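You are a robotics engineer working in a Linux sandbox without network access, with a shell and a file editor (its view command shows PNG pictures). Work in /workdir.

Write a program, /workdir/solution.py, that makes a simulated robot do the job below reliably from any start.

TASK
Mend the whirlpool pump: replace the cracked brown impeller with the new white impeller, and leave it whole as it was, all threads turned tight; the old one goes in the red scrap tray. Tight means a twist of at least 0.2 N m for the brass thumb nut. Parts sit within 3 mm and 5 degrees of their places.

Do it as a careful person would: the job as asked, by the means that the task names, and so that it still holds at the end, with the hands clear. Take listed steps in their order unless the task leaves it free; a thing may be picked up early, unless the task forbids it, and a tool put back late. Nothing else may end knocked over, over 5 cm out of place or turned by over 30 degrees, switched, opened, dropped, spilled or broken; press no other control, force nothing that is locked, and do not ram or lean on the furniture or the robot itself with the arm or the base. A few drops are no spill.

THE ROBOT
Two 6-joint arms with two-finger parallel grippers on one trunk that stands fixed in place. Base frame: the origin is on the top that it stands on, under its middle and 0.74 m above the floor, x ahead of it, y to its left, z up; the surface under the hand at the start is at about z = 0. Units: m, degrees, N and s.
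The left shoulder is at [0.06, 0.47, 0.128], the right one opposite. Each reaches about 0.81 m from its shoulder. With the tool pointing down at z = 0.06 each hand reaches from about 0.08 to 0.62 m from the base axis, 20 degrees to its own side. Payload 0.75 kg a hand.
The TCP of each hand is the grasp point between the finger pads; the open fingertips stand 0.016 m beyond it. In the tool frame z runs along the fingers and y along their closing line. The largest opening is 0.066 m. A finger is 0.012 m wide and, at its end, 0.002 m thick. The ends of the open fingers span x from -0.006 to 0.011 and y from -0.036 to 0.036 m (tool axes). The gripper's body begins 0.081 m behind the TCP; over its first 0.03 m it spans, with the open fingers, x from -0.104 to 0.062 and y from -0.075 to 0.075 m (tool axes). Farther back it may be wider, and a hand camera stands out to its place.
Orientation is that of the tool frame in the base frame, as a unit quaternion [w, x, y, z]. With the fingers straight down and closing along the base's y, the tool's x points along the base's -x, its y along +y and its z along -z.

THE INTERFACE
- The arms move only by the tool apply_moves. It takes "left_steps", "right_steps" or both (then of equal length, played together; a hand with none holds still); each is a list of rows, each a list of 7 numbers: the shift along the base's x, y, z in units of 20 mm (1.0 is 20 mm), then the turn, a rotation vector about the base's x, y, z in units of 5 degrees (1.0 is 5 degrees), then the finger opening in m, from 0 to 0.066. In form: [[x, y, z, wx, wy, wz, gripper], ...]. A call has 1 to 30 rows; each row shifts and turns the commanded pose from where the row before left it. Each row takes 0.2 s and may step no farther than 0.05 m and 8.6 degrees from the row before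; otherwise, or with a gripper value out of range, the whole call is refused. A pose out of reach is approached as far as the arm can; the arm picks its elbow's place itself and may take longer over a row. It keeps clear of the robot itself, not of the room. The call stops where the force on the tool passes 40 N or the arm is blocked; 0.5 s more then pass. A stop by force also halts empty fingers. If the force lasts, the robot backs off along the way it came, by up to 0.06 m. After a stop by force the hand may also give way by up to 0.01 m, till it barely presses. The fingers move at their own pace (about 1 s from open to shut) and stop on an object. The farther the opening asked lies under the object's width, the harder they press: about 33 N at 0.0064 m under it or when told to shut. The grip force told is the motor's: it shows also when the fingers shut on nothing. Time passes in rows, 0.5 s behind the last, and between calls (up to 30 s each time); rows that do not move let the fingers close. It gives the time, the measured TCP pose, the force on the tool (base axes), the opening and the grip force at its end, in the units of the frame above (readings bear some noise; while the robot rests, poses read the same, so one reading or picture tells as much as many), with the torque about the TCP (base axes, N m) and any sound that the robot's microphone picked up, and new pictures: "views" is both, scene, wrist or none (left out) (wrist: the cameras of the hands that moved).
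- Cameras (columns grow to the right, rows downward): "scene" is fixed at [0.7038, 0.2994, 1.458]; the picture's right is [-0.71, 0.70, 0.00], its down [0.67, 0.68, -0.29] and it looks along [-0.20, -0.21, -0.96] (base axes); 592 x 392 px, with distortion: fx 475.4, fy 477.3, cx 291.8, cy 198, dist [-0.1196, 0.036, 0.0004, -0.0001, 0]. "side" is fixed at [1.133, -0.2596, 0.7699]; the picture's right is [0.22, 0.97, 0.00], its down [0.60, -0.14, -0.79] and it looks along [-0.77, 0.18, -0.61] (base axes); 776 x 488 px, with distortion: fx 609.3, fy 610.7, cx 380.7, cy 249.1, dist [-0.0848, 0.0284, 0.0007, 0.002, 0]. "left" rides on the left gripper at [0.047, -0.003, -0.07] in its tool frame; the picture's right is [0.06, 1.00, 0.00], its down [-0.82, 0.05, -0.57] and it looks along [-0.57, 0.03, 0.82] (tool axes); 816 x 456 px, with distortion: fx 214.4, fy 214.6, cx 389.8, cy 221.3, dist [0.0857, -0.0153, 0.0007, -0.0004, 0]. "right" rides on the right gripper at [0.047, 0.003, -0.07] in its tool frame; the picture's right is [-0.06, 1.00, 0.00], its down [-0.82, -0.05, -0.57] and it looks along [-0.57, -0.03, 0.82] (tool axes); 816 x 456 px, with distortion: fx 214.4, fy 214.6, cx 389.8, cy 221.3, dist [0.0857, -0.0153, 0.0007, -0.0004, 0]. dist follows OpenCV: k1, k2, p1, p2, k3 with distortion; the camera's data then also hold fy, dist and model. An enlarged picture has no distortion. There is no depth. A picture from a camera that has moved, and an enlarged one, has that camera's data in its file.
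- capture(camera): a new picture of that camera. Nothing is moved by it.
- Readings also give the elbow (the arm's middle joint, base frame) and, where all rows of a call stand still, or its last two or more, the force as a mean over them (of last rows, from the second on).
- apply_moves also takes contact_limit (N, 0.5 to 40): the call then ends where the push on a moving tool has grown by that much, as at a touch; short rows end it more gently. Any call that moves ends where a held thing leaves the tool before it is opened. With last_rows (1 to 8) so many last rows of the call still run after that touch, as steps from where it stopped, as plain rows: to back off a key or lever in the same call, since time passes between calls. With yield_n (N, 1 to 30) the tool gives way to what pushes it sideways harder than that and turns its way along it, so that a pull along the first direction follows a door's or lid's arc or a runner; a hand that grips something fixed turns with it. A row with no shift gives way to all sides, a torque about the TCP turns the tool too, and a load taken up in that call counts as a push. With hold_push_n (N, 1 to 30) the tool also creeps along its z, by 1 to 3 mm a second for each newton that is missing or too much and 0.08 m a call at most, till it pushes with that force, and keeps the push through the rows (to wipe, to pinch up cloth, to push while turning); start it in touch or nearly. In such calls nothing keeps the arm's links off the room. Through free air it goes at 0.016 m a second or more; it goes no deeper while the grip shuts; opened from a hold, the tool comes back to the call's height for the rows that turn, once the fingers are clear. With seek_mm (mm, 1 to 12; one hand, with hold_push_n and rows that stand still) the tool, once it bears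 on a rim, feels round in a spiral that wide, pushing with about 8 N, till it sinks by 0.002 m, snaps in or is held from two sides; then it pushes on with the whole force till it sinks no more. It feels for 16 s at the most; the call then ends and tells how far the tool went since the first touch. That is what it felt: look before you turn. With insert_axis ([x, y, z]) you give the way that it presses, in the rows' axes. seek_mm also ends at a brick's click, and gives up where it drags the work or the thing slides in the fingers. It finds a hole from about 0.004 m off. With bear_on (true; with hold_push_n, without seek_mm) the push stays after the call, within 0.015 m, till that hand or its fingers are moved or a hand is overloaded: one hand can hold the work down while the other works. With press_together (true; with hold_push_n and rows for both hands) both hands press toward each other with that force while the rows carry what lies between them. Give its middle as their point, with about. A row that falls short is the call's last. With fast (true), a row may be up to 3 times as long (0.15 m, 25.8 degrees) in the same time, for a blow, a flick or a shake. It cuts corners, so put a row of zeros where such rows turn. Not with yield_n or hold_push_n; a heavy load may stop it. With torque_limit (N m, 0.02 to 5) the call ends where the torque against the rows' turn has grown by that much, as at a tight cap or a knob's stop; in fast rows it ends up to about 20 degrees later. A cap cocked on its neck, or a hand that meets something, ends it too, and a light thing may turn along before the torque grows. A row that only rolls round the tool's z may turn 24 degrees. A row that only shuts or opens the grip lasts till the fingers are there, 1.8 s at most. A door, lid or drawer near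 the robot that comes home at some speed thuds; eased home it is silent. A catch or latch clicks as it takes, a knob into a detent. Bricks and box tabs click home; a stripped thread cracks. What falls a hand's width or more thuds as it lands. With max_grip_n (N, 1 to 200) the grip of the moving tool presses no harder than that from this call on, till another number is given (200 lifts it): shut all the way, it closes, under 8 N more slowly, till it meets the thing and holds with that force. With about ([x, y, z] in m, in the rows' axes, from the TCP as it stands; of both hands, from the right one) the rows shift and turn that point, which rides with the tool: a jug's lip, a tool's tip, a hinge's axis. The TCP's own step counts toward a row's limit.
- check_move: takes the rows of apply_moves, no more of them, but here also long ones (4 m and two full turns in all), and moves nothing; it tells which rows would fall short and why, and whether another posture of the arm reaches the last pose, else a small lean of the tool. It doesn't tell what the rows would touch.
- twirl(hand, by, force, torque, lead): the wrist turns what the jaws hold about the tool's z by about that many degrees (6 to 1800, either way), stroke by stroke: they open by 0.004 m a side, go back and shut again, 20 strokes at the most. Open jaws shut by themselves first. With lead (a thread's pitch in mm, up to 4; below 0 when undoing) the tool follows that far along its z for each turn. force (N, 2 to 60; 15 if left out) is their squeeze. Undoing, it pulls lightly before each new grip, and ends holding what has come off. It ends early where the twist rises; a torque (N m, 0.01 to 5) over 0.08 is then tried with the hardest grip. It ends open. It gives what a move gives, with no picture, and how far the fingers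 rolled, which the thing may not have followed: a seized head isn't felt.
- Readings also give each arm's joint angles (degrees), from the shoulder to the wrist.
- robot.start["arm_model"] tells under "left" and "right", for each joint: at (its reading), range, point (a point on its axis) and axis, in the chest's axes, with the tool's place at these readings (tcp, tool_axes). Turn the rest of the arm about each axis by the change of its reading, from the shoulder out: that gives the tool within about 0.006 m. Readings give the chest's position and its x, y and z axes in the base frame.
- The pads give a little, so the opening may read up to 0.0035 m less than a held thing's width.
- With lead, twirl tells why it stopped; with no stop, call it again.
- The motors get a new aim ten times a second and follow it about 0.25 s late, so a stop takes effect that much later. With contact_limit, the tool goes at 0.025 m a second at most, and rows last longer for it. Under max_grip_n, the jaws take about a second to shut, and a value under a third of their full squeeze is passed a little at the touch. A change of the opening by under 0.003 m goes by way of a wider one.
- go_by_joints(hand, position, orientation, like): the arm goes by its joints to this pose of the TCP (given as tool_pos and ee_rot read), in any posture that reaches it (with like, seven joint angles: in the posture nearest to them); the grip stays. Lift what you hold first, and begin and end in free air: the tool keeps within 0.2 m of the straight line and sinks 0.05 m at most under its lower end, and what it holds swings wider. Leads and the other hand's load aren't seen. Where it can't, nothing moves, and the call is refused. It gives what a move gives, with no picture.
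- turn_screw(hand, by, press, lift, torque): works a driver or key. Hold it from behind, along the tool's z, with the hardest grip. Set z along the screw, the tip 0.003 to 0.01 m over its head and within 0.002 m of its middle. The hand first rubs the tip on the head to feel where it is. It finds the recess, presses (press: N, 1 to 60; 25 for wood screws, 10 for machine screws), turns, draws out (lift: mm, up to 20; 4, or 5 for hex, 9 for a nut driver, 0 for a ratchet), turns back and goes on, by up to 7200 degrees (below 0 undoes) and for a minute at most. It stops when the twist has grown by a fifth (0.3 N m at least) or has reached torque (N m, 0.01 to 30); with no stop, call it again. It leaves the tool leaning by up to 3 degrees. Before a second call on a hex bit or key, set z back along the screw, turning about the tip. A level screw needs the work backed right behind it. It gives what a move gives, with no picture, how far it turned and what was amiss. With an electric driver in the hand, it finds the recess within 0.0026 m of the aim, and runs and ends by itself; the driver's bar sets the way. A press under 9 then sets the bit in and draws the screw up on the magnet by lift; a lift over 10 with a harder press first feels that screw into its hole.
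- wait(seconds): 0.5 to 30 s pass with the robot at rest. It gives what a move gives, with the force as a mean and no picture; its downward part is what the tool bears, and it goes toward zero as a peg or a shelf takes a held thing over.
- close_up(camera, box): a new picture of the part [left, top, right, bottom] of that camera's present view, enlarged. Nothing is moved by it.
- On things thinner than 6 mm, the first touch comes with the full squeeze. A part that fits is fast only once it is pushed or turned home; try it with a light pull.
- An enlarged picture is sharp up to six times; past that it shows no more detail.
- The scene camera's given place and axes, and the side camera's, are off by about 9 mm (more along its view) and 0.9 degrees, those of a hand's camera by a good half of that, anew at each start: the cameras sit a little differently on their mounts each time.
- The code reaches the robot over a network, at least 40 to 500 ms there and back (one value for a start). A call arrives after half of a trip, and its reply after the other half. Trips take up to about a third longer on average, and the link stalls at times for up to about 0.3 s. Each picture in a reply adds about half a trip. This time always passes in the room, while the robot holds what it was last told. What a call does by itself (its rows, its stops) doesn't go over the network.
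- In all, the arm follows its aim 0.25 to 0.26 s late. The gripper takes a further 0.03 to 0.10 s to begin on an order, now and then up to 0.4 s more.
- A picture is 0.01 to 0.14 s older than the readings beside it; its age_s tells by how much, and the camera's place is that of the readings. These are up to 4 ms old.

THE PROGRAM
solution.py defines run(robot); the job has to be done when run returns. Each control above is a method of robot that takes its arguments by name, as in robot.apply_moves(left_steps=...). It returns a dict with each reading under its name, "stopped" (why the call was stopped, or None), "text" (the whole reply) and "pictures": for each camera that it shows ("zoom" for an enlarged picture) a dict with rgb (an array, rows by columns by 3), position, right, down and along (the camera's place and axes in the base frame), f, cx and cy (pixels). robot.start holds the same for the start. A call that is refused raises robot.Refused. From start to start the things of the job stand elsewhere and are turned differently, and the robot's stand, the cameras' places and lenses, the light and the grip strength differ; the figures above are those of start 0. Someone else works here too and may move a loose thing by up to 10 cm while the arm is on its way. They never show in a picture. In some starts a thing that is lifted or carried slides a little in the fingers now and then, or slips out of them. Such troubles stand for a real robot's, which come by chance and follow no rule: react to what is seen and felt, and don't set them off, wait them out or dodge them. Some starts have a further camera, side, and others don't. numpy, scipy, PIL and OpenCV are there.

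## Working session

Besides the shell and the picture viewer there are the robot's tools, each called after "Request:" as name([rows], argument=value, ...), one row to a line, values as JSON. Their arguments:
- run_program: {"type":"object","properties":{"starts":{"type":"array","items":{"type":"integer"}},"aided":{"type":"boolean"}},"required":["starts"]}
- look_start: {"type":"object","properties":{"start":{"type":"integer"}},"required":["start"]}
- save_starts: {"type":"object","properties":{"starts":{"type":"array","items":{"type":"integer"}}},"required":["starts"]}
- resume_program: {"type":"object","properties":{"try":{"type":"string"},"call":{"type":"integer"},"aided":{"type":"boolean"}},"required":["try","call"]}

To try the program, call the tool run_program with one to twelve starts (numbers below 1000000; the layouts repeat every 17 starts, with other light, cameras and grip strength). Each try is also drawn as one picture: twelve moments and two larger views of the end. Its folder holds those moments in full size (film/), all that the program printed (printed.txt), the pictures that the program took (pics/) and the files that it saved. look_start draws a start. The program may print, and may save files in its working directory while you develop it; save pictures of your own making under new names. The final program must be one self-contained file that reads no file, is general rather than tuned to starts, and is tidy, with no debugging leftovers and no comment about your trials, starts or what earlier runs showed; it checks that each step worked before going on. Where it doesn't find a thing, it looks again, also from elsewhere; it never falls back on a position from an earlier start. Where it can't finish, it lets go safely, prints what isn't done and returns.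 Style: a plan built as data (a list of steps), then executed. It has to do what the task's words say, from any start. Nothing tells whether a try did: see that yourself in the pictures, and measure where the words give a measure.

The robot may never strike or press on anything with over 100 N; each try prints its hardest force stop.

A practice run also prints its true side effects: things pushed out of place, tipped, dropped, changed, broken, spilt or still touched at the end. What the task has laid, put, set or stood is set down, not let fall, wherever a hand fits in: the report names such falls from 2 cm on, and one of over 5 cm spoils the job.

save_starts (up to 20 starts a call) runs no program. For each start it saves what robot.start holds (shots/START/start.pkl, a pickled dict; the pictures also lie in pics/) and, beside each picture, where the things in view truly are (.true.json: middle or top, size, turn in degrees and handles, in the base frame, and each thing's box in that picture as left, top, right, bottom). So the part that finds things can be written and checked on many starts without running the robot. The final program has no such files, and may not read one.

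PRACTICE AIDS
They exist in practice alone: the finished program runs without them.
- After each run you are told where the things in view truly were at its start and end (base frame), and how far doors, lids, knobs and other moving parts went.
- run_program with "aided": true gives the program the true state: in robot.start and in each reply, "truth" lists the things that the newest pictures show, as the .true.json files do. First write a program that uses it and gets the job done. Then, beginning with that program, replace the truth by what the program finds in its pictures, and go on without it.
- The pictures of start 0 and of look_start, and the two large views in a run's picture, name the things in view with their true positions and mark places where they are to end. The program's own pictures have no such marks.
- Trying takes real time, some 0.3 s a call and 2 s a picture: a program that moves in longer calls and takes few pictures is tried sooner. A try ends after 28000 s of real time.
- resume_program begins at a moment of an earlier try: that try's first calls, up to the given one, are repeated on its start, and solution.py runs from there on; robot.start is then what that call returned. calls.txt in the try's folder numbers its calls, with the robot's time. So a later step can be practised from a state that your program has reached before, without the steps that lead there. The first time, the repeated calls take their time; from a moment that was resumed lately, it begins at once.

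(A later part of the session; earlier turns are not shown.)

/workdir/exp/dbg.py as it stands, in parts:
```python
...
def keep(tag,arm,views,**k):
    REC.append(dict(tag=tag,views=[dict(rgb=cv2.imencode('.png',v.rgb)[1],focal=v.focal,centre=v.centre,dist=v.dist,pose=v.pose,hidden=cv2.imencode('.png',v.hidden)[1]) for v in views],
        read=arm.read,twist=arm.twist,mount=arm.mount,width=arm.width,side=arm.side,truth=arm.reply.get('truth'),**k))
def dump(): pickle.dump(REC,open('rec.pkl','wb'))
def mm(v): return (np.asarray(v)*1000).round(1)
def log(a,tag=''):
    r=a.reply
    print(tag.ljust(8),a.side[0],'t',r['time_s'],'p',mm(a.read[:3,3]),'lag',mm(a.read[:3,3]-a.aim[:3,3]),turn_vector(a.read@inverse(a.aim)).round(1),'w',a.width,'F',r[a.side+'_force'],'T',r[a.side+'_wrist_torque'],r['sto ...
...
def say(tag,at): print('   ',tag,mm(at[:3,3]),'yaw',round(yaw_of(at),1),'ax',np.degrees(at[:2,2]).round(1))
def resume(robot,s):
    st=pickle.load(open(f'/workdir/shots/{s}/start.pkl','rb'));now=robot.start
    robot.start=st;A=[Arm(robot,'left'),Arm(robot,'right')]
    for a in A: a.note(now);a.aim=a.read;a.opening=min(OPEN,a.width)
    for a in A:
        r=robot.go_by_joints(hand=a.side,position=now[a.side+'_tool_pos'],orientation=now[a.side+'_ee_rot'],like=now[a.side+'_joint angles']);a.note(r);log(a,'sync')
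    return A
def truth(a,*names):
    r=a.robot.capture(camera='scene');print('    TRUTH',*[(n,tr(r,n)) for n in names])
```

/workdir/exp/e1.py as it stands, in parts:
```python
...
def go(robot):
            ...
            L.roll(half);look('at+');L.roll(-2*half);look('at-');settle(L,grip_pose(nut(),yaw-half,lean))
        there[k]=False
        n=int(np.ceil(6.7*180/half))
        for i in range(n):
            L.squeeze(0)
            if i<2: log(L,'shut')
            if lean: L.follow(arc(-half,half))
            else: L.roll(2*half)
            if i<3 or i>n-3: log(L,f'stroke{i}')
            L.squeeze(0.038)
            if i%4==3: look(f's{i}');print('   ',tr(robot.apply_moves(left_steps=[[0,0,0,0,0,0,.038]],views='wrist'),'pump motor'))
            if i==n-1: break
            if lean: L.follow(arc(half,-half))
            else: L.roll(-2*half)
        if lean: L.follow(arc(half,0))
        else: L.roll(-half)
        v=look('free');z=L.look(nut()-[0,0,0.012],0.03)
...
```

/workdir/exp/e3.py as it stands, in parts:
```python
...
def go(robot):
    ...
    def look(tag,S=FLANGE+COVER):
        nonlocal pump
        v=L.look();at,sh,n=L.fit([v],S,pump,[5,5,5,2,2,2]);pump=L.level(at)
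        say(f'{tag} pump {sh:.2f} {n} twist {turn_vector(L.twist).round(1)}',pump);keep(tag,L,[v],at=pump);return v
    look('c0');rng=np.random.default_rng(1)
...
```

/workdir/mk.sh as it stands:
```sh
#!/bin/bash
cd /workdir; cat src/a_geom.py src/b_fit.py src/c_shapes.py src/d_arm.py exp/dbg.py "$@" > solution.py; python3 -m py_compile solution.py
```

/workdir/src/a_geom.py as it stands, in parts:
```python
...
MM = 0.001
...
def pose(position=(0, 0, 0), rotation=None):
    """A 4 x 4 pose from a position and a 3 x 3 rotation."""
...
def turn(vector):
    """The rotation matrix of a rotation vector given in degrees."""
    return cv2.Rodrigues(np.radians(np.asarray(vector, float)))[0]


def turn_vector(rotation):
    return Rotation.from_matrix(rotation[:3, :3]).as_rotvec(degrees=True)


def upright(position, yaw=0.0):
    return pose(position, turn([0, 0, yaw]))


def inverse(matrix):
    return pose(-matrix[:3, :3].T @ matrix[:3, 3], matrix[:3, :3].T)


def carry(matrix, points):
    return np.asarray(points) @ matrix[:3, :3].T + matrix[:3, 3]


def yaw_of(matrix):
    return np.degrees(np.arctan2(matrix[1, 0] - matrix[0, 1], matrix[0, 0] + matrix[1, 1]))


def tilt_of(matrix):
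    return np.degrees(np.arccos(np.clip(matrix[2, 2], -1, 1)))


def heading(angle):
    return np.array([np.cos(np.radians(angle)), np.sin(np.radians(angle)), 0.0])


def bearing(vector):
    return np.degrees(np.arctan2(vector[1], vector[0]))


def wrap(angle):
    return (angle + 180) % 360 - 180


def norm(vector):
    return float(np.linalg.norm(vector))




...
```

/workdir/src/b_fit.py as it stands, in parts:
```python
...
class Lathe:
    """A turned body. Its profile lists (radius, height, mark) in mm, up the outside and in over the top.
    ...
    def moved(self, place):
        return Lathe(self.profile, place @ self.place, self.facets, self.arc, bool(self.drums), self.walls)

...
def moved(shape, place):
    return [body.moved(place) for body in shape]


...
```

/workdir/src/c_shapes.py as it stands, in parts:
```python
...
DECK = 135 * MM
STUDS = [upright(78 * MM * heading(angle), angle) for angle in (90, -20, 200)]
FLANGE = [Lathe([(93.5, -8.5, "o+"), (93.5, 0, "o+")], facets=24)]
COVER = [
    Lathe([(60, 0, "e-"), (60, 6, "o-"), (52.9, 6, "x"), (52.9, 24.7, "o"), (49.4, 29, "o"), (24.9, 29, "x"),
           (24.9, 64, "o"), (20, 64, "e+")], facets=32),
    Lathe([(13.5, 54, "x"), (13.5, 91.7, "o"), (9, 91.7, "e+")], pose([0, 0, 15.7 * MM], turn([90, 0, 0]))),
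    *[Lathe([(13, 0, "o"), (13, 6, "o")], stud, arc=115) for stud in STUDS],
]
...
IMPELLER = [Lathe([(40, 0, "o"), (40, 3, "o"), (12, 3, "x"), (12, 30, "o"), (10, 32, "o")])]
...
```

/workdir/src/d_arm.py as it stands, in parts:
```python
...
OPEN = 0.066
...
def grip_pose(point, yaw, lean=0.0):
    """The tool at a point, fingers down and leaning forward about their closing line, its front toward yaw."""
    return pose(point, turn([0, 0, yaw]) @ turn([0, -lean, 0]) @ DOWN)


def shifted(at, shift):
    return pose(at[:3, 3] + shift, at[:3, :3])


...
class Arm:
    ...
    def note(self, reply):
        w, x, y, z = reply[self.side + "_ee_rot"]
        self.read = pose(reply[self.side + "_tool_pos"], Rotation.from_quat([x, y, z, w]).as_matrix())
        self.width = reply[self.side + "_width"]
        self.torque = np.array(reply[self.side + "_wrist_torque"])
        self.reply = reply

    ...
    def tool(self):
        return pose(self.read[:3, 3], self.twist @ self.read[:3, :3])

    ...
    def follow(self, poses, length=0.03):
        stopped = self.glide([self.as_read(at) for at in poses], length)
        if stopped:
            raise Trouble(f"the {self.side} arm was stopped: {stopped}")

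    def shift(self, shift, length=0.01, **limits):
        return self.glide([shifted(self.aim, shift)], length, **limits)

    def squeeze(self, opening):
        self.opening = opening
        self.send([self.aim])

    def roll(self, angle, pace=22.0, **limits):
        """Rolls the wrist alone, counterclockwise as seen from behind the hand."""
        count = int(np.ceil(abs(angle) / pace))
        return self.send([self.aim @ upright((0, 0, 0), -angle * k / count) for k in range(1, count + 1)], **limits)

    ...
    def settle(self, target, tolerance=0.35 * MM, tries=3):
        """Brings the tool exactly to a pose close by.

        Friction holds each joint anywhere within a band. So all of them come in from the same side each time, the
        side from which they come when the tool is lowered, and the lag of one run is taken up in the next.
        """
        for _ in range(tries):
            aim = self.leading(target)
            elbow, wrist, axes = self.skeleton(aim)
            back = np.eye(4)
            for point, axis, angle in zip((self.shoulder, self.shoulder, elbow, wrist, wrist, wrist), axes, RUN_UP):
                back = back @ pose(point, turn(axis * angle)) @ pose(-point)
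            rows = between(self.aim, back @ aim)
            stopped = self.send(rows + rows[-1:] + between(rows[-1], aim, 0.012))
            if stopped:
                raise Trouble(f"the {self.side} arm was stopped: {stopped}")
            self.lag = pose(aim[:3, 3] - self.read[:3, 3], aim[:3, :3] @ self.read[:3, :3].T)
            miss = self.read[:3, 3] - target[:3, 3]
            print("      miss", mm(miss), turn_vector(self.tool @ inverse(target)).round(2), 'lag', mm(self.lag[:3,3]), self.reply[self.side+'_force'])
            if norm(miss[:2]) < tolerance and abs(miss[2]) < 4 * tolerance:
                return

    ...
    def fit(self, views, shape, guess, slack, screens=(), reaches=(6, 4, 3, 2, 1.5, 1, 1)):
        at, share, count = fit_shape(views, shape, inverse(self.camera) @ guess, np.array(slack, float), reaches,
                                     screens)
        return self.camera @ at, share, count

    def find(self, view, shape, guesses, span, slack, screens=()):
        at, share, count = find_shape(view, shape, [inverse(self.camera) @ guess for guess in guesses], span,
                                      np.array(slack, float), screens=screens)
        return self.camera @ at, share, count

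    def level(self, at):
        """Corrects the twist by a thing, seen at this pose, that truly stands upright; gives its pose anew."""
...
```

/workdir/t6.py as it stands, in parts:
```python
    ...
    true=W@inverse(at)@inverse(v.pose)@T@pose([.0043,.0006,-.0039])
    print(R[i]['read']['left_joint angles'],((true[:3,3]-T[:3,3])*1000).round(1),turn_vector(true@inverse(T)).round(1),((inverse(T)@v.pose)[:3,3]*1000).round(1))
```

View /workdir/pics/a.png

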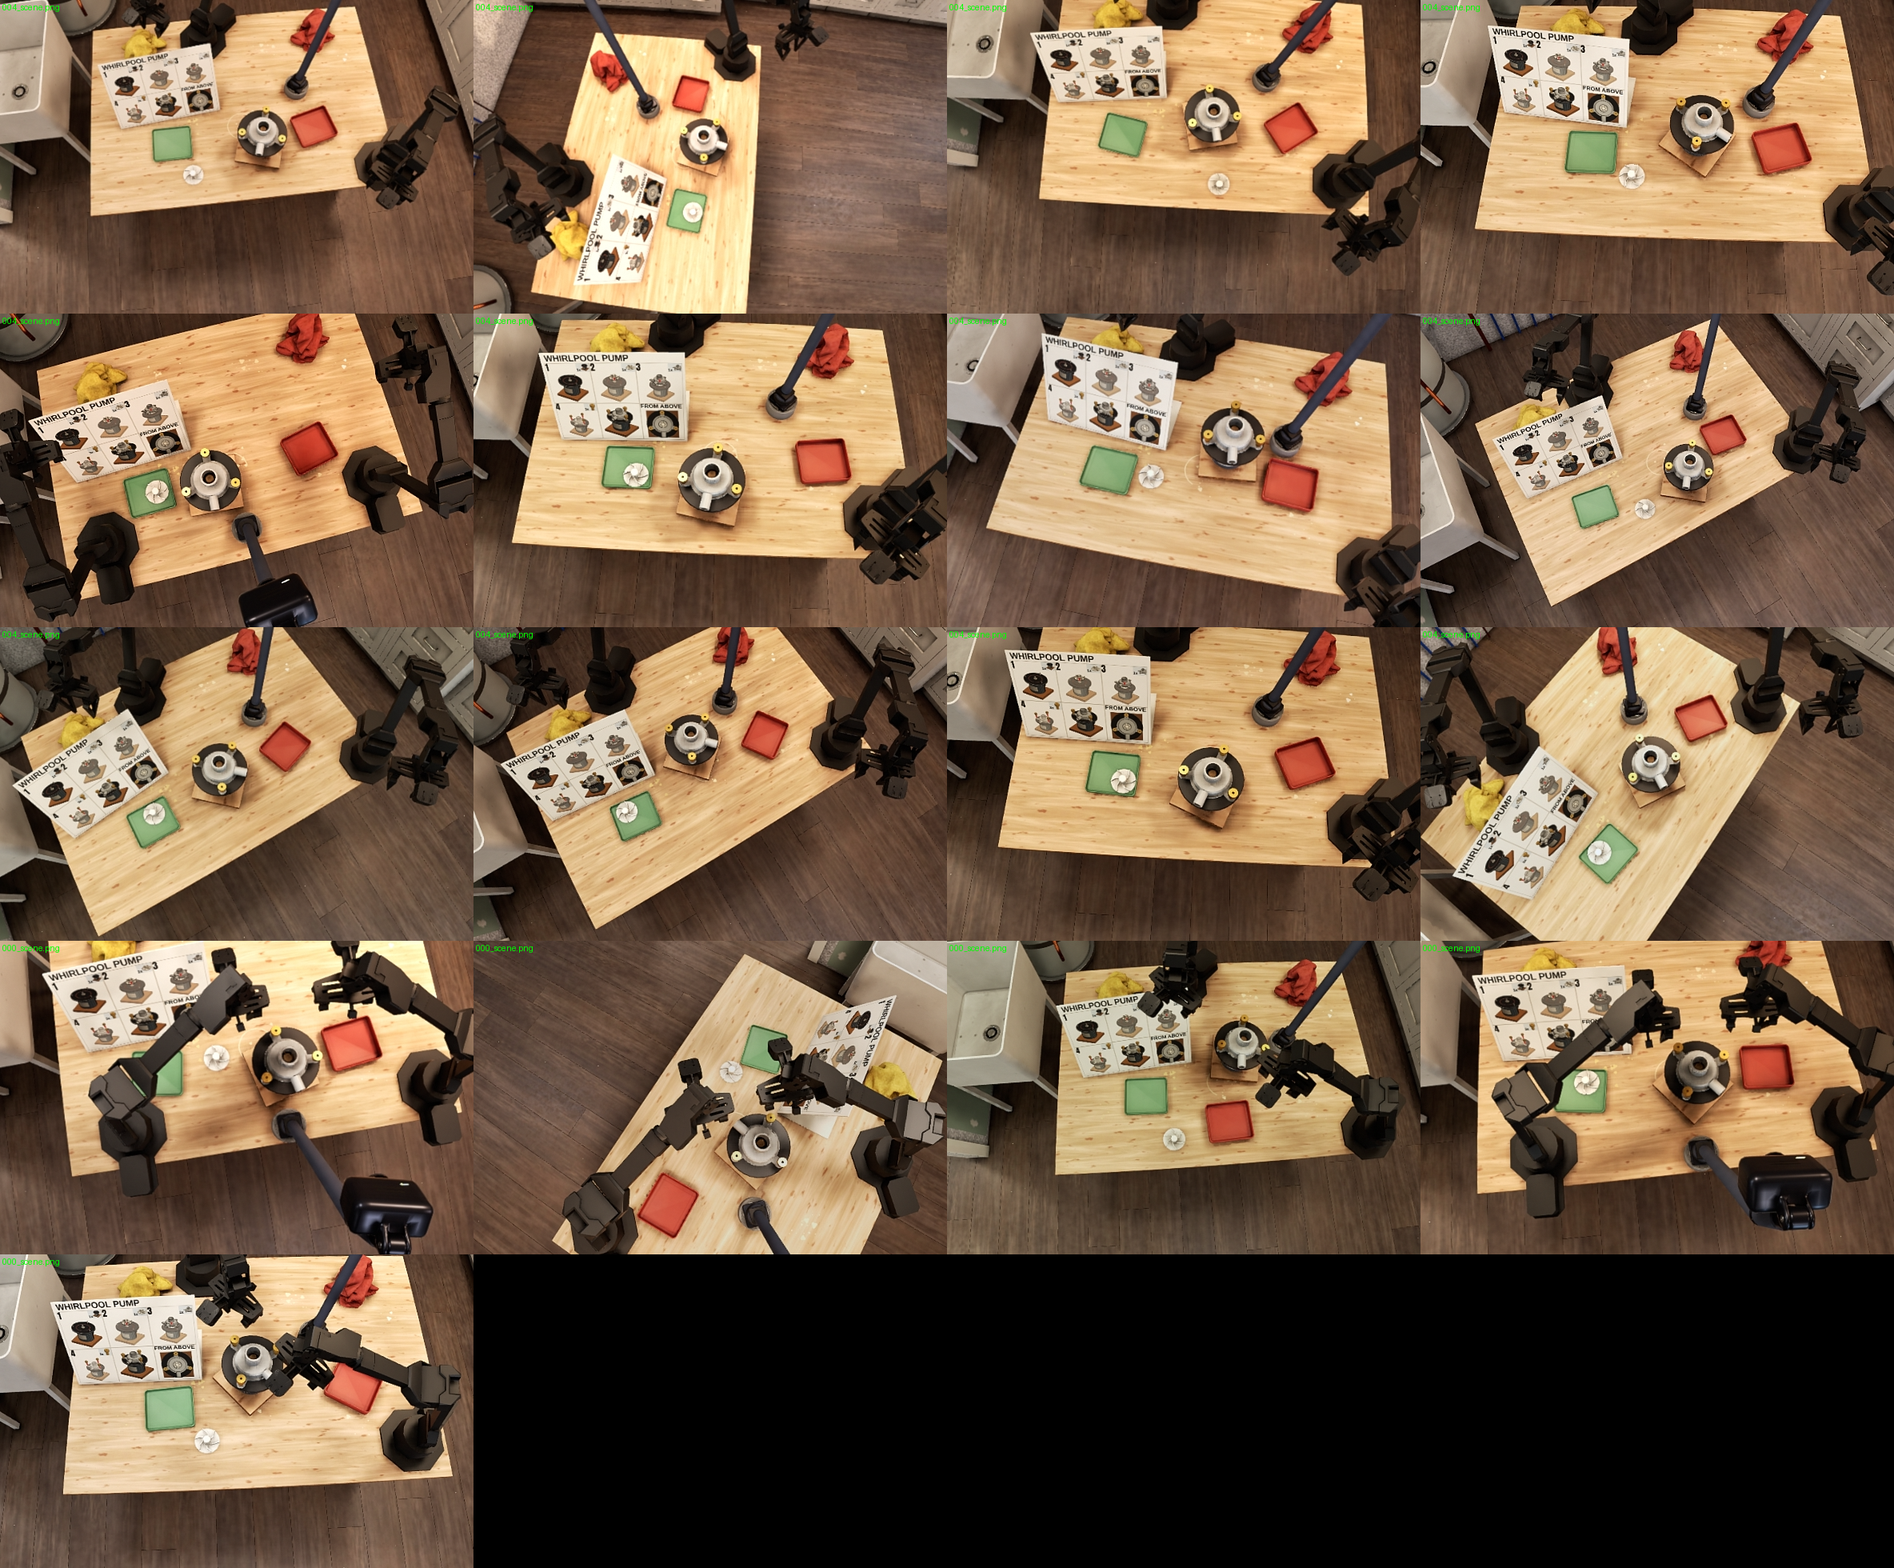

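```bash
cd /workdir && python3 - <<'E'
s=open('src/c_shapes.py').read()
s=s.replace('''NUT = [''','''RIM = [
    *FLANGE,
    Lathe([(55.3, 0.5, "e-"), (51.45, 0.5, "e+")], solid=False),
]
STUD = [Lathe([(3, 0, "e-"), (3, 19.9, "o-"), (1.9, 21, "o-")])]
SHAFT = [Lathe([(13, 0, "o-"), (13, 4, "o-"), (6, 4, "x"), (6, 24.1, "o"), (4.1, 26, "o")])]
NUT = [''')
open('src/c_shapes.py','w').write(s)
E
cat > exp/e4.py <<'E'
def run(robot):
    try: go(robot)
    finally: dump()
def go(robot):
    L,R=resume(robot,0)
    L.mount=pose(np.array([42.2,-4.2,-66.6])*MM,L.mount[:3,:3])
    pump=upright([0.298,0.0375,DECK],117.6);yaw=bearing(pump[:3,3]-L.shoulder)
    ST=[b for s in STUDS for b in moved(STUD,s)]
    held=None
    def look(tag,S,H=None,slack=(5,5,5,2,2,2),zoom=None):
        nonlocal pump,held
        vs=[L.look()];scr=()
        if zoom: vs.append(L.look(*zoom))
        if H:
            at,sh,n=L.fit(vs,H,L.tool@held,[3,3,3,2,2,2 if H is COVER else .01]);held=inverse(L.tool)@at;scr=moved(H,inverse(pump)@at);print(f'    held {sh:.2f} {n}')
        if S:
            at,sh,n=L.fit(vs,S,pump,slack,scr);pump=L.level(at)
            say(f'{tag} pump {sh:.2f} {n} twist {turn_vector(L.twist).round(1)}',pump)
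        if H: say('   part in pump',inverse(pump)@L.tool@held)
        keep(tag,L,vs,at=pump,held=held)
    def pick(at,h,yw,S,w):
        nonlocal held
        L.opening=w
        L.follow([grip_pose(at[:3,3]+[0,0,h+0.04],yw)]);v=L.look()
        at,sh,n=L.find(v,S,[at],0.02,[10,10,5,1,1,5 if S is COVER else .01]);say(f'found {sh:.2f} {n}',at)
        L.settle(grip_pose(at[:3,3]+[0,0,h+0.018],yw),tries=1)
        at,sh,n=L.fit([L.look()],S,at,[3,3,3,1,1,2 if S is COVER else .01]);say(f'near {sh:.2f} {n}',at)
        L.settle(grip_pose(at[:3,3]+[0,0,h],yw),tries=2,tolerance=.0008);L.squeeze(0);log(L,'shut');held=inverse(L.tool)@at
        L.shift([0,0,0.04]);log(L,'lifted')
    def align(seat,S,H,zoom=None,n=3):
        for i in range(n):
            at=L.tool@held;want=pump@seat
            if H is not COVER: want=pose(want[:3,3],turn([0,0,yaw_of(at)]))
            err=(at[:3,3]-want[:3,3]);print('    err',mm(err),round(tilt_of(at),1))
            if i and norm(err[:2])<0.0005: break
            L.settle(want@inverse(held),tries=2);look('align',S,H,zoom=zoom() if zoom else None)
    def lower(n,step=0.002):
        for j in range(n):
            f0=L.reply['left_force'][2]
            st=L.shift([0,0,-step]);log(L,'lower');print('          part',mm((inverse(pump)@L.tool@held)[:3,3]))
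            if st or L.reply['left_force'][2]>22: break
    look('c0',FLANGE+COVER);L.settle(grip_pose(pump[:3,3]+[0,0,0.08],yaw),tries=1);look('c1',FLANGE+COVER)
    L.settle(grip_pose(pump[:3,3]+[0,0,0.051],yaw),tries=2);L.squeeze(0);held=inverse(L.tool)@pump
    L.shift([0,0,0.06]);log(L,'up');look('lifted',None,COVER)
    p=np.array([-0.10,0.17,0]);yw=bearing(p-L.shoulder)
    way=[grip_pose([0.2,0.2,0.26],-70),grip_pose([0,0.2,0.26],-100),grip_pose(p+[0,0,0.24],yw)]
    L.follow(way+[grip_pose(p+[0,0,0.075],yw)]);L.shift([0,0,-0.04],0.005,contact_limit=8);cover=L.tool@held;L.squeeze(OPEN)
    L.follow(way[::-1]+[grip_pose(pump[:3,3]+[0,0,0.085],yaw)])
    print('== impeller');L.opening=0.04
    OLD=RIM+ST+moved(IMPELLER,pose([0,0,.004]));look('old',OLD)
    L.settle(grip_pose(pump[:3,3]+[0,0,0.06],yaw),tries=1);look('old',OLD)
    L.settle(grip_pose(pump[:3,3]+[0,0,0.038],yaw),tries=2);L.squeeze(0);held=inverse(L.tool)@pump@pose([0,0,.004])
    L.shift([0,0,0.05]);log(L,'pulled');look('imp',RIM+ST,IMPELLER)
    align(pose([0,0,0.030]),RIM+ST,IMPELLER)
    print(L.shift([0,0,-0.034],0.004,contact_limit=8));log(L,'touch');look('touch',RIM+ST,IMPELLER)
    lower(9);look('pushed',RIM+ST,IMPELLER);truth(L,'brown','motor')
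    L.squeeze(0.04);L.shift([0,0,0.05]);log(L);truth(L,'brown','motor')
    print('== cover');L.follow(way);pick(upright(cover[:3,3],yaw_of(cover)),0.051,yw,COVER,OPEN)
    look('coverheld',None,COVER)
    T=pump@pose([0,0,0.04])@inverse(held)
    L.follow(way[::-1]+[shifted(T,0.06*heading(yaw+90))]);look('aside',RIM+ST,COVER)
    align(pose([0,0,0.025]),RIM+ST,COVER);truth(L,'cover','motor')
    print(L.shift([0,0,-0.034],0.004,contact_limit=8));log(L,'touch');look('touch',FLANGE,COVER);truth(L,'cover','motor')
    L.squeeze(OPEN);L.shift([0,0,0.05]);truth(L,'cover','motor')
    spots=[(0.237,0.306),(0.219,0.242),(0.267,0.226)]
    for k,(x,y) in zip((0,2),spots):
        print('== nut',k);yw=bearing(np.array([x,y,0])-L.shoulder)
        L.follow([grip_pose([0.28,0.15,0.27],-60),grip_pose([x,y,0.24],yw)]);pick(upright([x+.003,y+.004,0]),0.037,yw,NUT,0.045)
        stud=lambda z:carry(pump@STUDS[k],[0,0,z]);yn=bearing(stud(0)-L.shoulder)
        L.follow([grip_pose([x,y,0.24],yw),grip_pose(stud(0.09),yn)])
        S=FLANGE+COVER+moved(STUD,STUDS[k]);look('nut',S,NUT)
        align(STUDS[k]@pose([0,0,0.025]),S,NUT,zoom=lambda:(stud(0.025),0.03))
        print(L.shift([0,0,-0.022],0.004,contact_limit=6));log(L,'touch');look('touch',S,NUT,zoom=(stud(0.025),0.03));truth(L,'nut','motor')
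        if (inverse(pump)@L.tool@held)[2,3]>0.016: print('missed');break
        if k==0:
            L.roll(60);log(L,'back');L.roll(-210);log(L,'first');look('turned',S,NUT);truth(L,'nut')
        else:
            L.squeeze(0.038);truth(L,'nut');L.roll(150);L.squeeze(0);L.roll(-300);log(L,'first');look('turned',S,NUT);truth(L,'nut')
        for i in range(9):
            L.squeeze(0.038);L.roll(300,pace=24);L.squeeze(0);st=L.roll(-300,pace=24,torque_limit=0.15 if k==0 else 0.35);log(L,f'stroke{i}');print('   ',L.reply['left_joint angles'][-1]);truth(L,'nut','motor')
            if st: break
        for j in range(8 if k==0 else 0):
            L.roll(-3);log(L,'more');print('   ',L.reply['left_joint angles'][-1])
        look('tight',S,NUT);truth(L,'nut','motor');L.squeeze(0.038);log(L,'open');L.shift([0,0,0.04]);L.roll(-wrap(bearing(-L.tool[:3,0])-yn));log(L)
E
./mk.sh exp/e4.py
```

```text
(no output)
```

Request:
resume_program(try="010_start0", call=372, aided=true)

```text
start 0: the program ran to its end; ended at 890 s after 99 calls; force stops 0; side effects: wp nut2 is still touched; picture: runs/014_start0/film.png
truly, at the start (base frame, m): pump motor middle [0.295, 0.034, 0.081], turned 119.0 degrees; pump cover middle [0.295, 0.034, 0.167], turned 119.0 degrees; new white impeller middle [0.561, -0.096, 0.016], turned -178.0 degrees; brass thumb nut middle [0.227, -0.004, 0.16], turned 119.0 degrees; brass thumb nut middle [0.354, -0.017, 0.16], turned 119.0 degrees; brass thumb nut middle [0.283, 0.111, 0.16], turned 119.0 degrees; cracked brown impeller middle [0.295, 0.034, 0.155], turned 119.0 degrees; red scrap tray middle [0.098, 0.16, 0.015], turned 150.0 degrees; pump leaflet middle [0.378, -0.398, 0.133], turned 140.0 degrees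; green spares tray middle [0.516, -0.248, 0.007], turned 135.0 degrees
truly, at the end (base frame, m): pump motor middle [0.294, 0.035, 0.081], turned 119.0 degrees; pump cover middle [0.294, 0.035, 0.167], turned 119.0 degrees; new white impeller middle [0.561, -0.096, 0.016], turned -178.0 degrees; brass thumb nut middle [0.267, 0.226, 0.019], turned 151.0 degrees; brass thumb nut middle [0.219, 0.242, 0.019], turned 1.0 degrees; brass thumb nut middle [0.225, -0.002, 0.173], turned 108.0 degrees; cracked brown impeller middle [0.294, 0.035, 0.155], turned 118.0 degrees; scrap top [0.098, 0.16, 0.004], turned 150.0 degrees; red scrap tray middle [0.098, 0.16, 0.015], turned 150.0 degrees; pump leaflet middle [0.378, -0.398, 0.133], turned 140.0 degrees; yellow t-shirt middle [0.277, -0.644, 0.034]; green spares tray middle [0.516, -0.248, 0.007], turned 135.0 degrees
0.6   0.8 -12.6] [2.5, -1.2, 5.3]
    near 0.86 137 [239.9 310.5   0. ] yaw 0.0 ax [ 0.2 -0.1]
      miss [-0.6  0.2 -0.4] [-0.08 -0.09 -0.24] lag [  1.2   0.6 -12.2] [0.8, -2.1, 5.6]
shut     l t 860.8 p [239.  310.8  36.2] lag [-1.5 -0.5 11.8] [-0.8 -1.  -0. ] w 0.0262 F [1.3, 0.4, 5.6] T [-0.03, 0.05, -0.05] 
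lifted   l t 862.5 p [234.8 314.9  68.4] lag [-5.7  3.6  4. ] [0.5 0.2 0.1] w 0.0262 F [1.3, 0.6, -8.5] T [-0.08, -0.25, -0.05] 
    held 0.84 91
    nut pump 0.81 386 twist [-2.5  0.2  0. ] [298.3  38.5 135.7] yaw 118.0 ax [-0.  0.]
       part in pump [-0.8 80.5 57.1] yaw -144.6 ax [-0.3 -0.1]
    err [-1.8 -1.8 32.1] 0.3
      miss [ 1.1  0.1 -4.7] [0.03 0.62 0.31] lag [ 0.1  0.6 -7.5] [-0.5, 3.9, 0.6]
      miss [-0.7 -0.2  0.9] [ 0.08 -0.12 -0.25] lag [ 0.7  0.8 -8.4] [2.4, -4.2, 5.1]
    held 0.70 165
    align pump 0.78 282 twist [-2.4  0.4  0. ] [299.   37.8 135.1] yaw 117.7 ax [0. 0.]
       part in pump [ 0.6 79.  26.4] yaw -144.6 ax [ 0.1 -0.1]
    err [-1.2  0.   1.4] 0.1
      miss [0.2 0.5 1.3] [-0.18 -0.06  0.  ] lag [ 0.5  0.3 -9.7] [1.3, -2.8, 5.5]
      miss [-0.2 -1.1 -0.7] [ 0.11  0.16 -0.  ] lag [ 0.7  1.4 -9. ] [1.0, -2.8, 5.0]
    held 0.72 164
    align pump 0.79 274 twist [-2.3  0.4  0. ] [298.9  37.5 134.9] yaw 117.8 ax [0. 0.]
       part in pump [-0.5 78.5 24.5] yaw -144.7 ax [-0.1 -0.1]
    err [-0.2 -0.7 -0.5] 0.2
      miss [ 0.3  0.6 -2.6] [ 0.09  0.13 -0.09] lag [ 0.4  0.8 -6.4] [1.4, -1.4, 2.7]
      miss [-0.7  0.1  1.2] [ 0.12 -0.03  0.  ] lag [ 1.1  0.7 -7.6] [-0.1, 0.6, 2.0]
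    held 0.71 164
    align pump 0.77 279 twist [-2.3  0.4  0. ] [298.9  37.8 135.6] yaw 117.7 ax [0. 0.]
       part in pump [ 0.1 78.6 25.5] yaw -144.6 ax [-0.1  0. ]
stopped in row 4 (left hand): the force on the tool changed by as much as was asked; the commanded pose now lies on the row's line, as far along as the tool got
touch    l t 887.6 p [229.6   2.5 188.9] lag [0. 0. 0.] [0. 0. 0.] w 0.0248 F [-5.1, 15.7, -9.2] T [-0.27, -0.12, 0.02] stopped in row 4 (left hand): the force on the tool changed by as much as was asked; the commanded pose now lies on the row's line, as far along as the tool got
    held 0.75 178
    touch pump 0.78 239 twist [-2.3  0.4  0. ] [298.7  37.7 134.6] yaw 117.7 ax [0. 0.]
       part in pump [ 0.4 77.5 18.3] yaw -144.3 ax [0. 0.]
    TRUTH ('nut', [([0.267, 0.226, 0.019], 151.0, 0), ([0.219, 0.242, 0.019], 1.0, 0), ([0.225, -0.002, 0.173], 108.0, 1)]) ('motor', [([0.294, 0.035, 0.081], 119.0, 0)])
missed
```

```bash
cd /workdir && head -n 95 runs/014_start0/printed.txt | cut -c1-200
```

```text
sync     l t 724.0 p [287.6  53.9 227.2] lag [ 0.1 -0.1 -2.5] [ 0.4  0.2 -0. ] w 0.066 F [0.8, -2.4, 5.3] T [0.13, 0.07, 0.0] 
sync     r t 725.1 p [ 299.3 -472.7  335.1] lag [ 0.1  0.  -0.3] [0. 0. 0.] w 0.0661 F [-0.4, 0.2, 4.0] T [0.0, -0.03, -0.05] 
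    c0 pump 0.85 595 twist [-2.4 -0.1  0. ] [297.8  37.8 135.2] yaw 117.6 ax [0. 0.]
      miss [ 1.3  0.9 -4.7] [ 0.48  0.07 -0.05] lag [-1.3 -0.9  4.7] [-3.8, 6.0, -1.6]
    c1 pump 0.81 578 twist [-2.5  0.2  0. ] [298.3  38.3 135.8] yaw 117.6 ax [0. 0.]
      miss [0.1 0.5 1.3] [ 0.2  -0.17 -0.05] lag [-1.4 -1.5  3.4] [2.4, -0.4, 3.9]
      miss [0.9 0.  1. ] [-0.34  0.28  0.1 ] lag [-2.3 -1.5  2.4] [1.7, -2.9, 6.4]
up       l t 737.2 p [297.5  37.4 241.3] lag [ 0.6  0.6 -8.9] [1.2 0.5 0.2] w 0.0495 F [-11.0, 20.1, -12.7] T [-0.2, -0.02, -0.05] 
    held 0.81 355
       part in pump [ 0.7  1.2 53.8] yaw 0.0 ax [-0.6 -0.1]
== impeller
    old pump 0.90 655 twist [-2.4 -0.   0. ] [297.6  38.9 134. ] yaw 117.9 ax [-0.  0.]
      miss [-1.2 -1.3  5.8] [-0.09 -0.37 -0.05] lag [-1.1 -0.2 -3.4] [1.9, -3.7, 6.0]
    old pump 0.87 556 twist [-2.3  0.1  0. ] [298.4  38.7 135.2] yaw 117.9 ax [0. 0.]
      miss [-0.8 -0.2  0.7] [0.03 0.03 0.1 ] lag [-0.3  0.  -4.1] [1.5, -2.9, 5.7]
      miss [-0.6  0.6 -0.7] [-0.13 -0.02 -0.15] lag [ 0.2 -0.5 -3.5] [1.0, 0.3, 3.4]
pulled   l t 765.0 p [297.5  39.6 217.2] lag [-0.5  0.8 -1.8] [ 0.5  0.4 -0. ] w 0.0231 F [-8.7, 19.3, -8.9] T [-0.13, -0.23, 0.03]  heard: pop
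    held 0.86 123
    imp pump 0.87 261 twist [-2.5 -0.1  0. ] [298.3  38.2 134.6] yaw 117.8 ax [-0. -0.]
       part in pump [ 1.3  0.1 49.7] yaw 0.1 ax [-0.3 -0. ]
    err [-0.7  1.2 19.7] 0.3
      miss [ 1.5 -0.2 -0.1] [0.21 0.1  0.41] lag [-1.3 -0.3 -3.3] [2.3, -3.5, 4.6]
      miss [-1.   0.3  0.2] [-0.21  0.05 -0.51] lag [-0.3 -0.6 -3.5] [1.9, -3.1, 5.8]
    held 0.85 123
    align pump 0.85 276 twist [-2.5  0.   0. ] [298.3  38.6 135. ] yaw 117.7 ax [-0.  0.]
       part in pump [ 0.4  1.  29.8] yaw -0.3 ax [ 0.2 -0.3]
    err [-1.1 -0.2 -0.2] 0.3
      miss [-0.2 -1.1 -1.5] [0.07 0.1  0.32] lag [-0.1  0.5 -1.9] [0.3, 1.4, 1.3]
      miss [0.2 1.2 1.1] [ 0.02 -0.01 -0.15] lag [-0.3 -0.7 -3. ] [1.5, -2.0, 4.6]
    held 0.83 123
    align pump 0.85 286 twist [-2.5  0.   0. ] [298.2  38.5 134.7] yaw 117.8 ax [0. 0.]
       part in pump [ 0.9 -0.9 31.4] yaw -0.5 ax [0.1 0.1]
    err [0.4 1.2 1.4] 0.2
      miss [-0.1 -0.5  0.2] [-0.    0.09  0.05] lag [-0.2 -0.2 -3.2] [0.0, 1.8, 1.6]
      miss [-0.7 -0.2 -0. ] [-0.12 -0.11 -0.  ] lag [ 0.5 -0.1 -3.2] [1.0, 1.1, 3.7]
    held 0.84 123
    align pump 0.85 273 twist [-2.4  0.2  0. ] [298.5  38.9 136.3] yaw 117.7 ax [ 0. -0.]
       part in pump [ 0.   1.3 28.4] yaw -0.4 ax [-0.  -0.1]
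stopped in row 3 (left hand): the force on the tool changed by as much as was asked; the commanded pose now lies on the row's line, as far along as the tool got
touch    l t 783.2 p [297.5  39.5 190.8] lag [0. 0. 0.] [0. 0. 0.] w 0.0231 F [-6.8, 12.5, -7.1] T [-0.16, -0.22, 0.01] stopped in row 3 (left hand): the force on the tool changed by as much as was as
    held 0.86 123
    touch pump 0.83 300 twist [-2.5 -0.   0. ] [298.1  38.5 134.2] yaw 117.7 ax [ 0. -0.]
       part in pump [ 1.1  0.2 23.7] yaw -0.3 ax [-0.5 -0.1]
lower    l t 785.3 p [296.9  39.9 191.9] lag [-0.6  0.4  3.1] [0.1 0.1 0. ] w 0.0231 F [-6.6, 10.2, -5.1] T [0.02, -0.15, 0.0] 
          part [ 1.8  0.5 24.8]
lower    l t 786.5 p [297.4  38.9 191.7] lag [-0.1 -0.6  4.9] [-0.2 -0.1 -0. ] w 0.0231 F [2.1, -2.7, 4.2] T [0.27, 0.03, -0.01] 
          part [ 0.4  0.5 24.6]
lower    l t 787.7 p [297.9  38.3 191.2] lag [ 0.4 -1.2  6.4] [-0.2 -0.1 -0. ] w 0.0231 F [4.0, -5.7, 5.9] T [0.3, 0.03, 0.0] 
          part [-0.3  0.4 24.1]
lower    l t 788.9 p [297.9  38.5 188.1] lag [ 0.4 -1.   5.3] [-0.2 -0.1 -0. ] w 0.0231 F [3.4, -6.6, 5.1] T [0.22, 0.02, 0.0] 
          part [-0.1  0.3 21. ]
lower    l t 790.0 p [298.1  38.5 186.1] lag [ 0.6 -1.   5.3] [-0.2 -0.1 -0. ] w 0.0231 F [3.5, -6.9, 5.0] T [0.26, 0.05, -0.01] 
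          part [-0.2  0.1 19. ]
lower    l t 791.2 p [298.   38.5 183.8] lag [ 0.5 -1.   5. ] [-0.2 -0.  -0. ] w 0.0231 F [2.4, -6.1, 6.5] T [0.24, 0.09, -0.03] 
          part [-0.1  0.2 16.7]
lower    l t 792.3 p [298.   38.4 181. ] lag [ 0.5 -1.1  4.2] [-0.2 -0.  -0. ] w 0.0231 F [3.3, -5.6, 3.8] T [0.27, 0.03, -0.02] 
          part [-0.2  0.3 13.9]
lower    l t 793.6 p [297.8  38.8 176.7] lag [ 0.3 -0.7  1.9] [0.1 0.1 0. ] w 0.0231 F [2.9, -5.8, 3.2] T [0.19, -0.07, 0.02] 
          part [0.4 0.3 9.6]
lower    l t 794.8 p [297.9  38.5 175.9] lag [ 0.4 -1.   3.1] [0.1 0.1 0. ] w 0.0231 F [5.2, -7.5, 5.3] T [0.25, 0.09, -0.04] 
          part [0.1 0.3 8.8]
    held 0.89 123
    pushed pump 0.86 323 twist [-2.5  0.   0. ] [298.   38.8 134.7] yaw 117.5 ax [-0. -0.]
       part in pump [-0.2  0.4  8.2] yaw -0.1 ax [-0.8 -0.1]
    TRUTH ('brown', [([0.293, 0.035, 0.159], 118.0, 0)]) ('motor', [([0.294, 0.035, 0.081], 119.0, 0)])
         l t 800.4 p [296.9  39.5 225.8] lag [-0.6  0.   3. ] [-0.3 -0.1  0.3] w 0.0401 F [-9.6, 18.2, -9.7] T [-0.18, -0.14, -0.02] 
    TRUTH ('brown', [([0.294, 0.035, 0.156], 118.0, 0)]) ('motor', [([0.294, 0.035, 0.081], 119.0, 0)])
== cover
    found 0.76 597 [-94.9 169.1  -1. ] yaw 60.8 ax [-1.8  0.8]
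      miss [ 0.3 -3.   7.5] [-1.18  0.13 -0.07] lag [  0.2   2.9 -10.7] [-0.1, -1.2, 3.7]
    near 0.79 518 [-95.5 169.8  -1.4] yaw 61.0 ax [-2.   0.9]
      miss [0.3 0.4 0.1] [ 0.27 -0.06 -0.16] lag [ -0.1   2.6 -10.7] [-0.1, -2.2, 5.7]
shut     l t 816.3 p [-95.8 170.6  49.3] lag [-0.5 -2.2 10.3] [-0.9  0.3 -0.2] w 0.0498 F [-2.7, -6.5, 9.5] T [0.23, -0.19, -0.02] 
lifted   l t 818.1 p [-93.3 176.7  76.8] lag [ 2.   3.9 -2.2] [ 0.9 -0.5 -0.3] w 0.0498 F [0.1, -0.8, -9.8] T [-0.19, 0.06, 0.0] 
    held 0.78 375
       part in pump [ 302.4  282.1 -108.3] yaw -56.6 ax [1.  1.9]
    held 0.84 375
    aside pump 0.84 135 twist [-2.6  0.2  0. ] [296.4  38.7 135.2] yaw 117.9 ax [-0.  0.]
       part in pump [  0.3 -57.5  40.9] yaw -0.7 ax [-0.3  0.1]
    err [50.7 27.1 15.9] 0.4
      miss [-0.1  1.4 -4.9] [ 0.41 -0.45  0.08] lag [ 0.   1.1 -5.8] [2.2, -2.9, 4.5]
      miss [-0.2 -0.1  0.9] [ 0.02 -0.21  0.08] lag [ 0.2  1.2 -6.8] [0.2, -2.1, 4.1]
    held 0.80 369
    align pump 0.66 43 twist [-2.6  0.3  0. ] [297.5  38.4 134.3] yaw 117.9 ax [-0.  0.]
       part in pump [ 0.6  1.3 27. ] yaw 0.1 ax [ 0.2 -0.6]
    err [-1.4 -0.   2. ] 0.6
      miss [0.1 0.1 0.8] [ 0.22 -0.03  0.01] lag [ 0.1  1.1 -7.6] [2.4, -2.2, 4.3]
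    held 0.79 369
    align pump 0.69 37 twist [-2.7  0.2  0. ] [297.3  38.  134.5] yaw 117.9 ax [-0. -0.]
       part in pump [ 0.3 -0.6 25.7] yaw 0.0 ax [-0.1  0.1]
    err [0.4 0.6 0.7] 0.2
      miss [-0.2 -0.4 -0.9] [-0.11 -0.07  0.01] lag [ 0.3  1.5 -6.7] [1.3, -3.1, 3.6]
      miss [ 1.   0.7 -0. ] [-0.19  0.24 -0.09] lag [-0.7  0.7 -6.6] [1.6, -3.4, 4.6]
    held 0.80 369
    align pump 0.71 36 twist [-2.7  0.3  0. ] [297.5  37.6 135.1] yaw 117.8 ax [ 0. -0.]
```

```bash
cd /workdir && sed -n 96,112p runs/014_start0/printed.txt | cut -c1-200; cat runs/014_start0/calls.txt | tail -n 12 | cut -c1-200
```

```text
       part in pump [ 0.6 -0.8 24.4] yaw -0.0 ax [ 0.1 -0.4]
    TRUTH ('cover', [([0.294, 0.035, 0.191], 119.0, 0)]) ('motor', [([0.294, 0.035, 0.081], 119.0, 0)])
stopped in row 4 (left hand): the force on the tool changed by as much as was asked; the commanded pose now lies on the row's line, as far along as the tool got
touch    l t 841.6 p [297.7  39.1 195.7] lag [0. 0. 0.] [0. 0. 0.] w 0.0498 F [-4.7, 10.7, -8.4] T [-0.29, -0.15, -0.02] stopped in row 4 (left hand): the force on the tool changed by as much as was a
    held 0.80 370
    touch pump 0.78 33 twist [-2.6  0.3  0. ] [297.7  37.4 134.7] yaw 117.8 ax [0. 0.]
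       part in pump [ 2.  -0.2 11. ] yaw -0.2 ax [-0.8 -0.5]
    TRUTH ('cover', [([0.293, 0.036, 0.178], 119.0, 1)]) ('motor', [([0.294, 0.035, 0.081], 119.0, 0)])
    TRUTH ('cover', [([0.294, 0.035, 0.167], 119.0, 0)]) ('motor', [([0.294, 0.035, 0.081], 119.0, 0)])
== nut 0
    found 0.77 133 [240.4 309.9  -0.4] yaw -0.0 ax [ 0. -0.]
      miss [-1.4 -0.1  6. ] [-0.29 -0.61  0.39] lag [  0.6   0.8 -12.6] [2.5, -1.2, 5.3]
    near 0.86 137 [239.9 310.5   0. ] yaw 0.0 ax [ 0.2 -0.1]
      miss [-0.6  0.2 -0.4] [-0.08 -0.09 -0.24] lag [  1.2   0.6 -12.2] [0.8, -2.1, 5.6]
shut     l t 860.8 p [239.  310.8  36.2] lag [-1.5 -0.5 11.8] [-0.8 -1.  -0. ] w 0.0262 F [1.3, 0.4, 5.6] T [-0.03, 0.05, -0.05] 
lifted   l t 862.5 p [234.8 314.9  68.4] lag [-5.7  3.6  4. ] [0.5 0.2 0.1] w 0.0262 F [1.3, 0.6, -8.5] T [-0.08, -0.25, -0.05] 
    held 0.84 91
460 875.7 s apply_moves
461 878.0 s apply_moves
462 878.4 s capture
463 879.1 s close_up
464 881.8 s apply_moves
465 884.1 s apply_moves
466 884.6 s capture
467 885.4 s close_up
468 887.6 s apply_moves
469 888.1 s capture
470 888.8 s close_up
471 889.7 s capture
```

```bash
cd /workdir && python3 - <<'E'
s=open('exp/e4.py').read()
a=s.index("    look('c0'")
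head=s[:a]
head=head.replace("    def lower(n","""    def press(seat,S,H,over=0.005,zoom=None):
        d=(inverse(pump)@L.tool@held)[2,3]-seat+over
        st=L.shift([0,0,-d],0.003);log(L,'pressed');look('pressed',S,H,zoom=zoom)
    def seek(n,w,S,H,zoom=None):
        t=L.reply['time_s'];r=robot.apply_moves(left_steps=[[0,0,0,0,0,0,0]]*2,hold_push_n=n,seek_mm=w,insert_axis=[0,0,-1]);L.note(r);log(L,'seek');print('   took',r['time_s']-t);look('sought',S,H,zoom=zoom)
        L.note(robot.go_by_joints(hand='left',position=r['left_tool_pos'],orientation=r['left_ee_rot'],like=r['left_joint angles']));L.aim=pose(r['left_tool_pos'],L.read[:3,:3]);log(L,'sync')
    def lower(n""")
body='''    look('c0',FLANGE+COVER);L.settle(grip_pose(pump[:3,3]+[0,0,0.08],yaw),tries=1);look('c1',FLANGE+COVER)
    L.settle(grip_pose(pump[:3,3]+[0,0,0.051],yaw),tries=2);L.squeeze(0);held=inverse(L.tool)@pump
    L.shift([0,0,0.06]);log(L,'up');look('lifted',None,COVER)
    p=np.array([-0.10,0.17,0]);yw=bearing(p-L.shoulder)
    way=[grip_pose([0.2,0.2,0.26],-70),grip_pose([0,0.2,0.26],-100),grip_pose(p+[0,0,0.24],yw)]
    L.follow(way+[grip_pose(p+[0,0,0.075],yw)]);L.shift([0,0,-0.04],0.005,contact_limit=8);cover=L.tool@held;L.squeeze(OPEN)
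    L.follow(way[::-1]+[grip_pose(pump[:3,3]+[0,0,0.085],yaw)])
    print('== impeller');L.opening=0.04
    OLD=RIM+ST+moved(IMPELLER,pose([0,0,.004]));look('old',OLD)
    L.settle(grip_pose(pump[:3,3]+[0,0,0.06],yaw),tries=1);look('old',OLD)
    L.settle(grip_pose(pump[:3,3]+[0,0,0.038],yaw),tries=2);L.squeeze(0);held=inverse(L.tool)@pump@pose([0,0,.004])
    for off in (0.003,0.002,0):
        print('-- off',off)
        L.shift([0,0,0.05]);log(L,'pulled');look('imp',RIM+ST,IMPELLER)
        align(pose([off,0,0.031]),RIM+ST,IMPELLER,n=1)
        press(0.004 if off<0.0015 else 0.012,RIM+ST,IMPELLER,over=0.002)
        if off==0.003: seek(14,4,RIM+ST,IMPELLER);truth(L,'brown','motor')
    lower(10);look('pushed',RIM+ST,IMPELLER);truth(L,'brown','motor')
    L.squeeze(0.04);L.shift([0,0,0.05]);log(L);truth(L,'brown','motor')
    print('== cover');L.follow(way);pick(upright(cover[:3,3],yaw_of(cover)),0.051,yw,COVER,OPEN)
    look('coverheld',None,COVER)
    T=pump@pose([0,0,0.04])@inverse(held)
    L.follow(way[::-1]+[shifted(T,0.06*heading(yaw+90))]);look('aside',RIM+ST,COVER)
    for off in(0.002,0):
        print('-- off',off)
        align(pose([off,0,0.026]),RIM+ST,COVER,n=2 if off else 1)
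        press(0,FLANGE,COVER);truth(L,'cover','motor')
        if off: L.shift([0,0,0.05]);look('up',RIM+ST,COVER)
    L.squeeze(OPEN);L.shift([0,0,0.05]);truth(L,'cover','motor')
    spots=[(0.237,0.306),(0.219,0.242),(0.267,0.226)]
    for k,(x,y) in zip((0,2),spots):
        print('== nut',k);yw=bearing(np.array([x,y,0])-L.shoulder)
        L.follow([grip_pose([0.28,0.15,0.27],-60),grip_pose([x,y,0.24],yw)]);pick(upright([x+.003,y+.004,0]),0.037,yw,NUT,0.045)
        stud=lambda z:carry(pump@STUDS[k],[0,0,z]);yn=bearing(stud(0)-L.shoulder)
        L.follow([grip_pose([x,y,0.24],yw),grip_pose(stud(0.09),yn)])
        S=FLANGE+COVER+moved(STUD,STUDS[k]);look('nut',S,NUT)
        for off in((0.002,0.0012,0,0) if k==0 else (0,0,0)):
            print('-- off',off)
            align(STUDS[k]@pose([0,off,0.026]),S,NUT,zoom=lambda:(stud(0.025),0.03),n=2)
            press(0.012,S,NUT,over=0.002,zoom=(stud(0.025),0.03));inn=(inverse(pump)@L.tool@held)[2,3]<0.016
            if not inn: seek(8,3,S,NUT);inn=(inverse(pump)@L.tool@held)[2,3]<0.016
            truth(L,'nut','motor')
            if inn and off==0: break
            L.shift([0,0,0.035]);look('up',S,NUT)
        else: return
        if k==0:
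            L.roll(60);log(L,'back');L.roll(-210);log(L,'first');look('turned',S,NUT);truth(L,'nut')
        else:
            L.squeeze(0.038);truth(L,'nut');L.roll(150);L.squeeze(0);L.roll(-300);log(L,'first');look('turned',S,NUT);truth(L,'nut')
        for i in range(9):
            L.squeeze(0.038);L.roll(300,pace=24);L.squeeze(0);st=L.roll(-300,pace=24,torque_limit=0.15 if k==0 else 0.35);log(L,f'stroke{i}');print('   ',L.reply['left_joint angles'][-1]);truth(L,'nut','motor')
            if st: break
        for j in range(8 if k==0 else 0):
            L.roll(-3);log(L,'more');print('   ',L.reply['left_joint angles'][-1])
        look('tight',S,NUT);truth(L,'nut','motor');L.squeeze(0.038);log(L,'open');L.shift([0,0,0.04]);L.roll(-wrap(bearing(-L.tool[:3,0])-yn));log(L)
'''
open('exp/e5.py','w').write(head+body)
s=open('src/d_arm.py').read()
import re
s=s.replace('''            print("      miss", mm(miss), turn_vector(self.tool @ inverse(target)).round(2), 'lag', mm(self.lag[:3,3]), self.reply[self.side+'_force'])\n''','')
open('src/d_arm.py','w').write(s)
E
./mk.sh exp/e5.py
```

```text
(no output)
```

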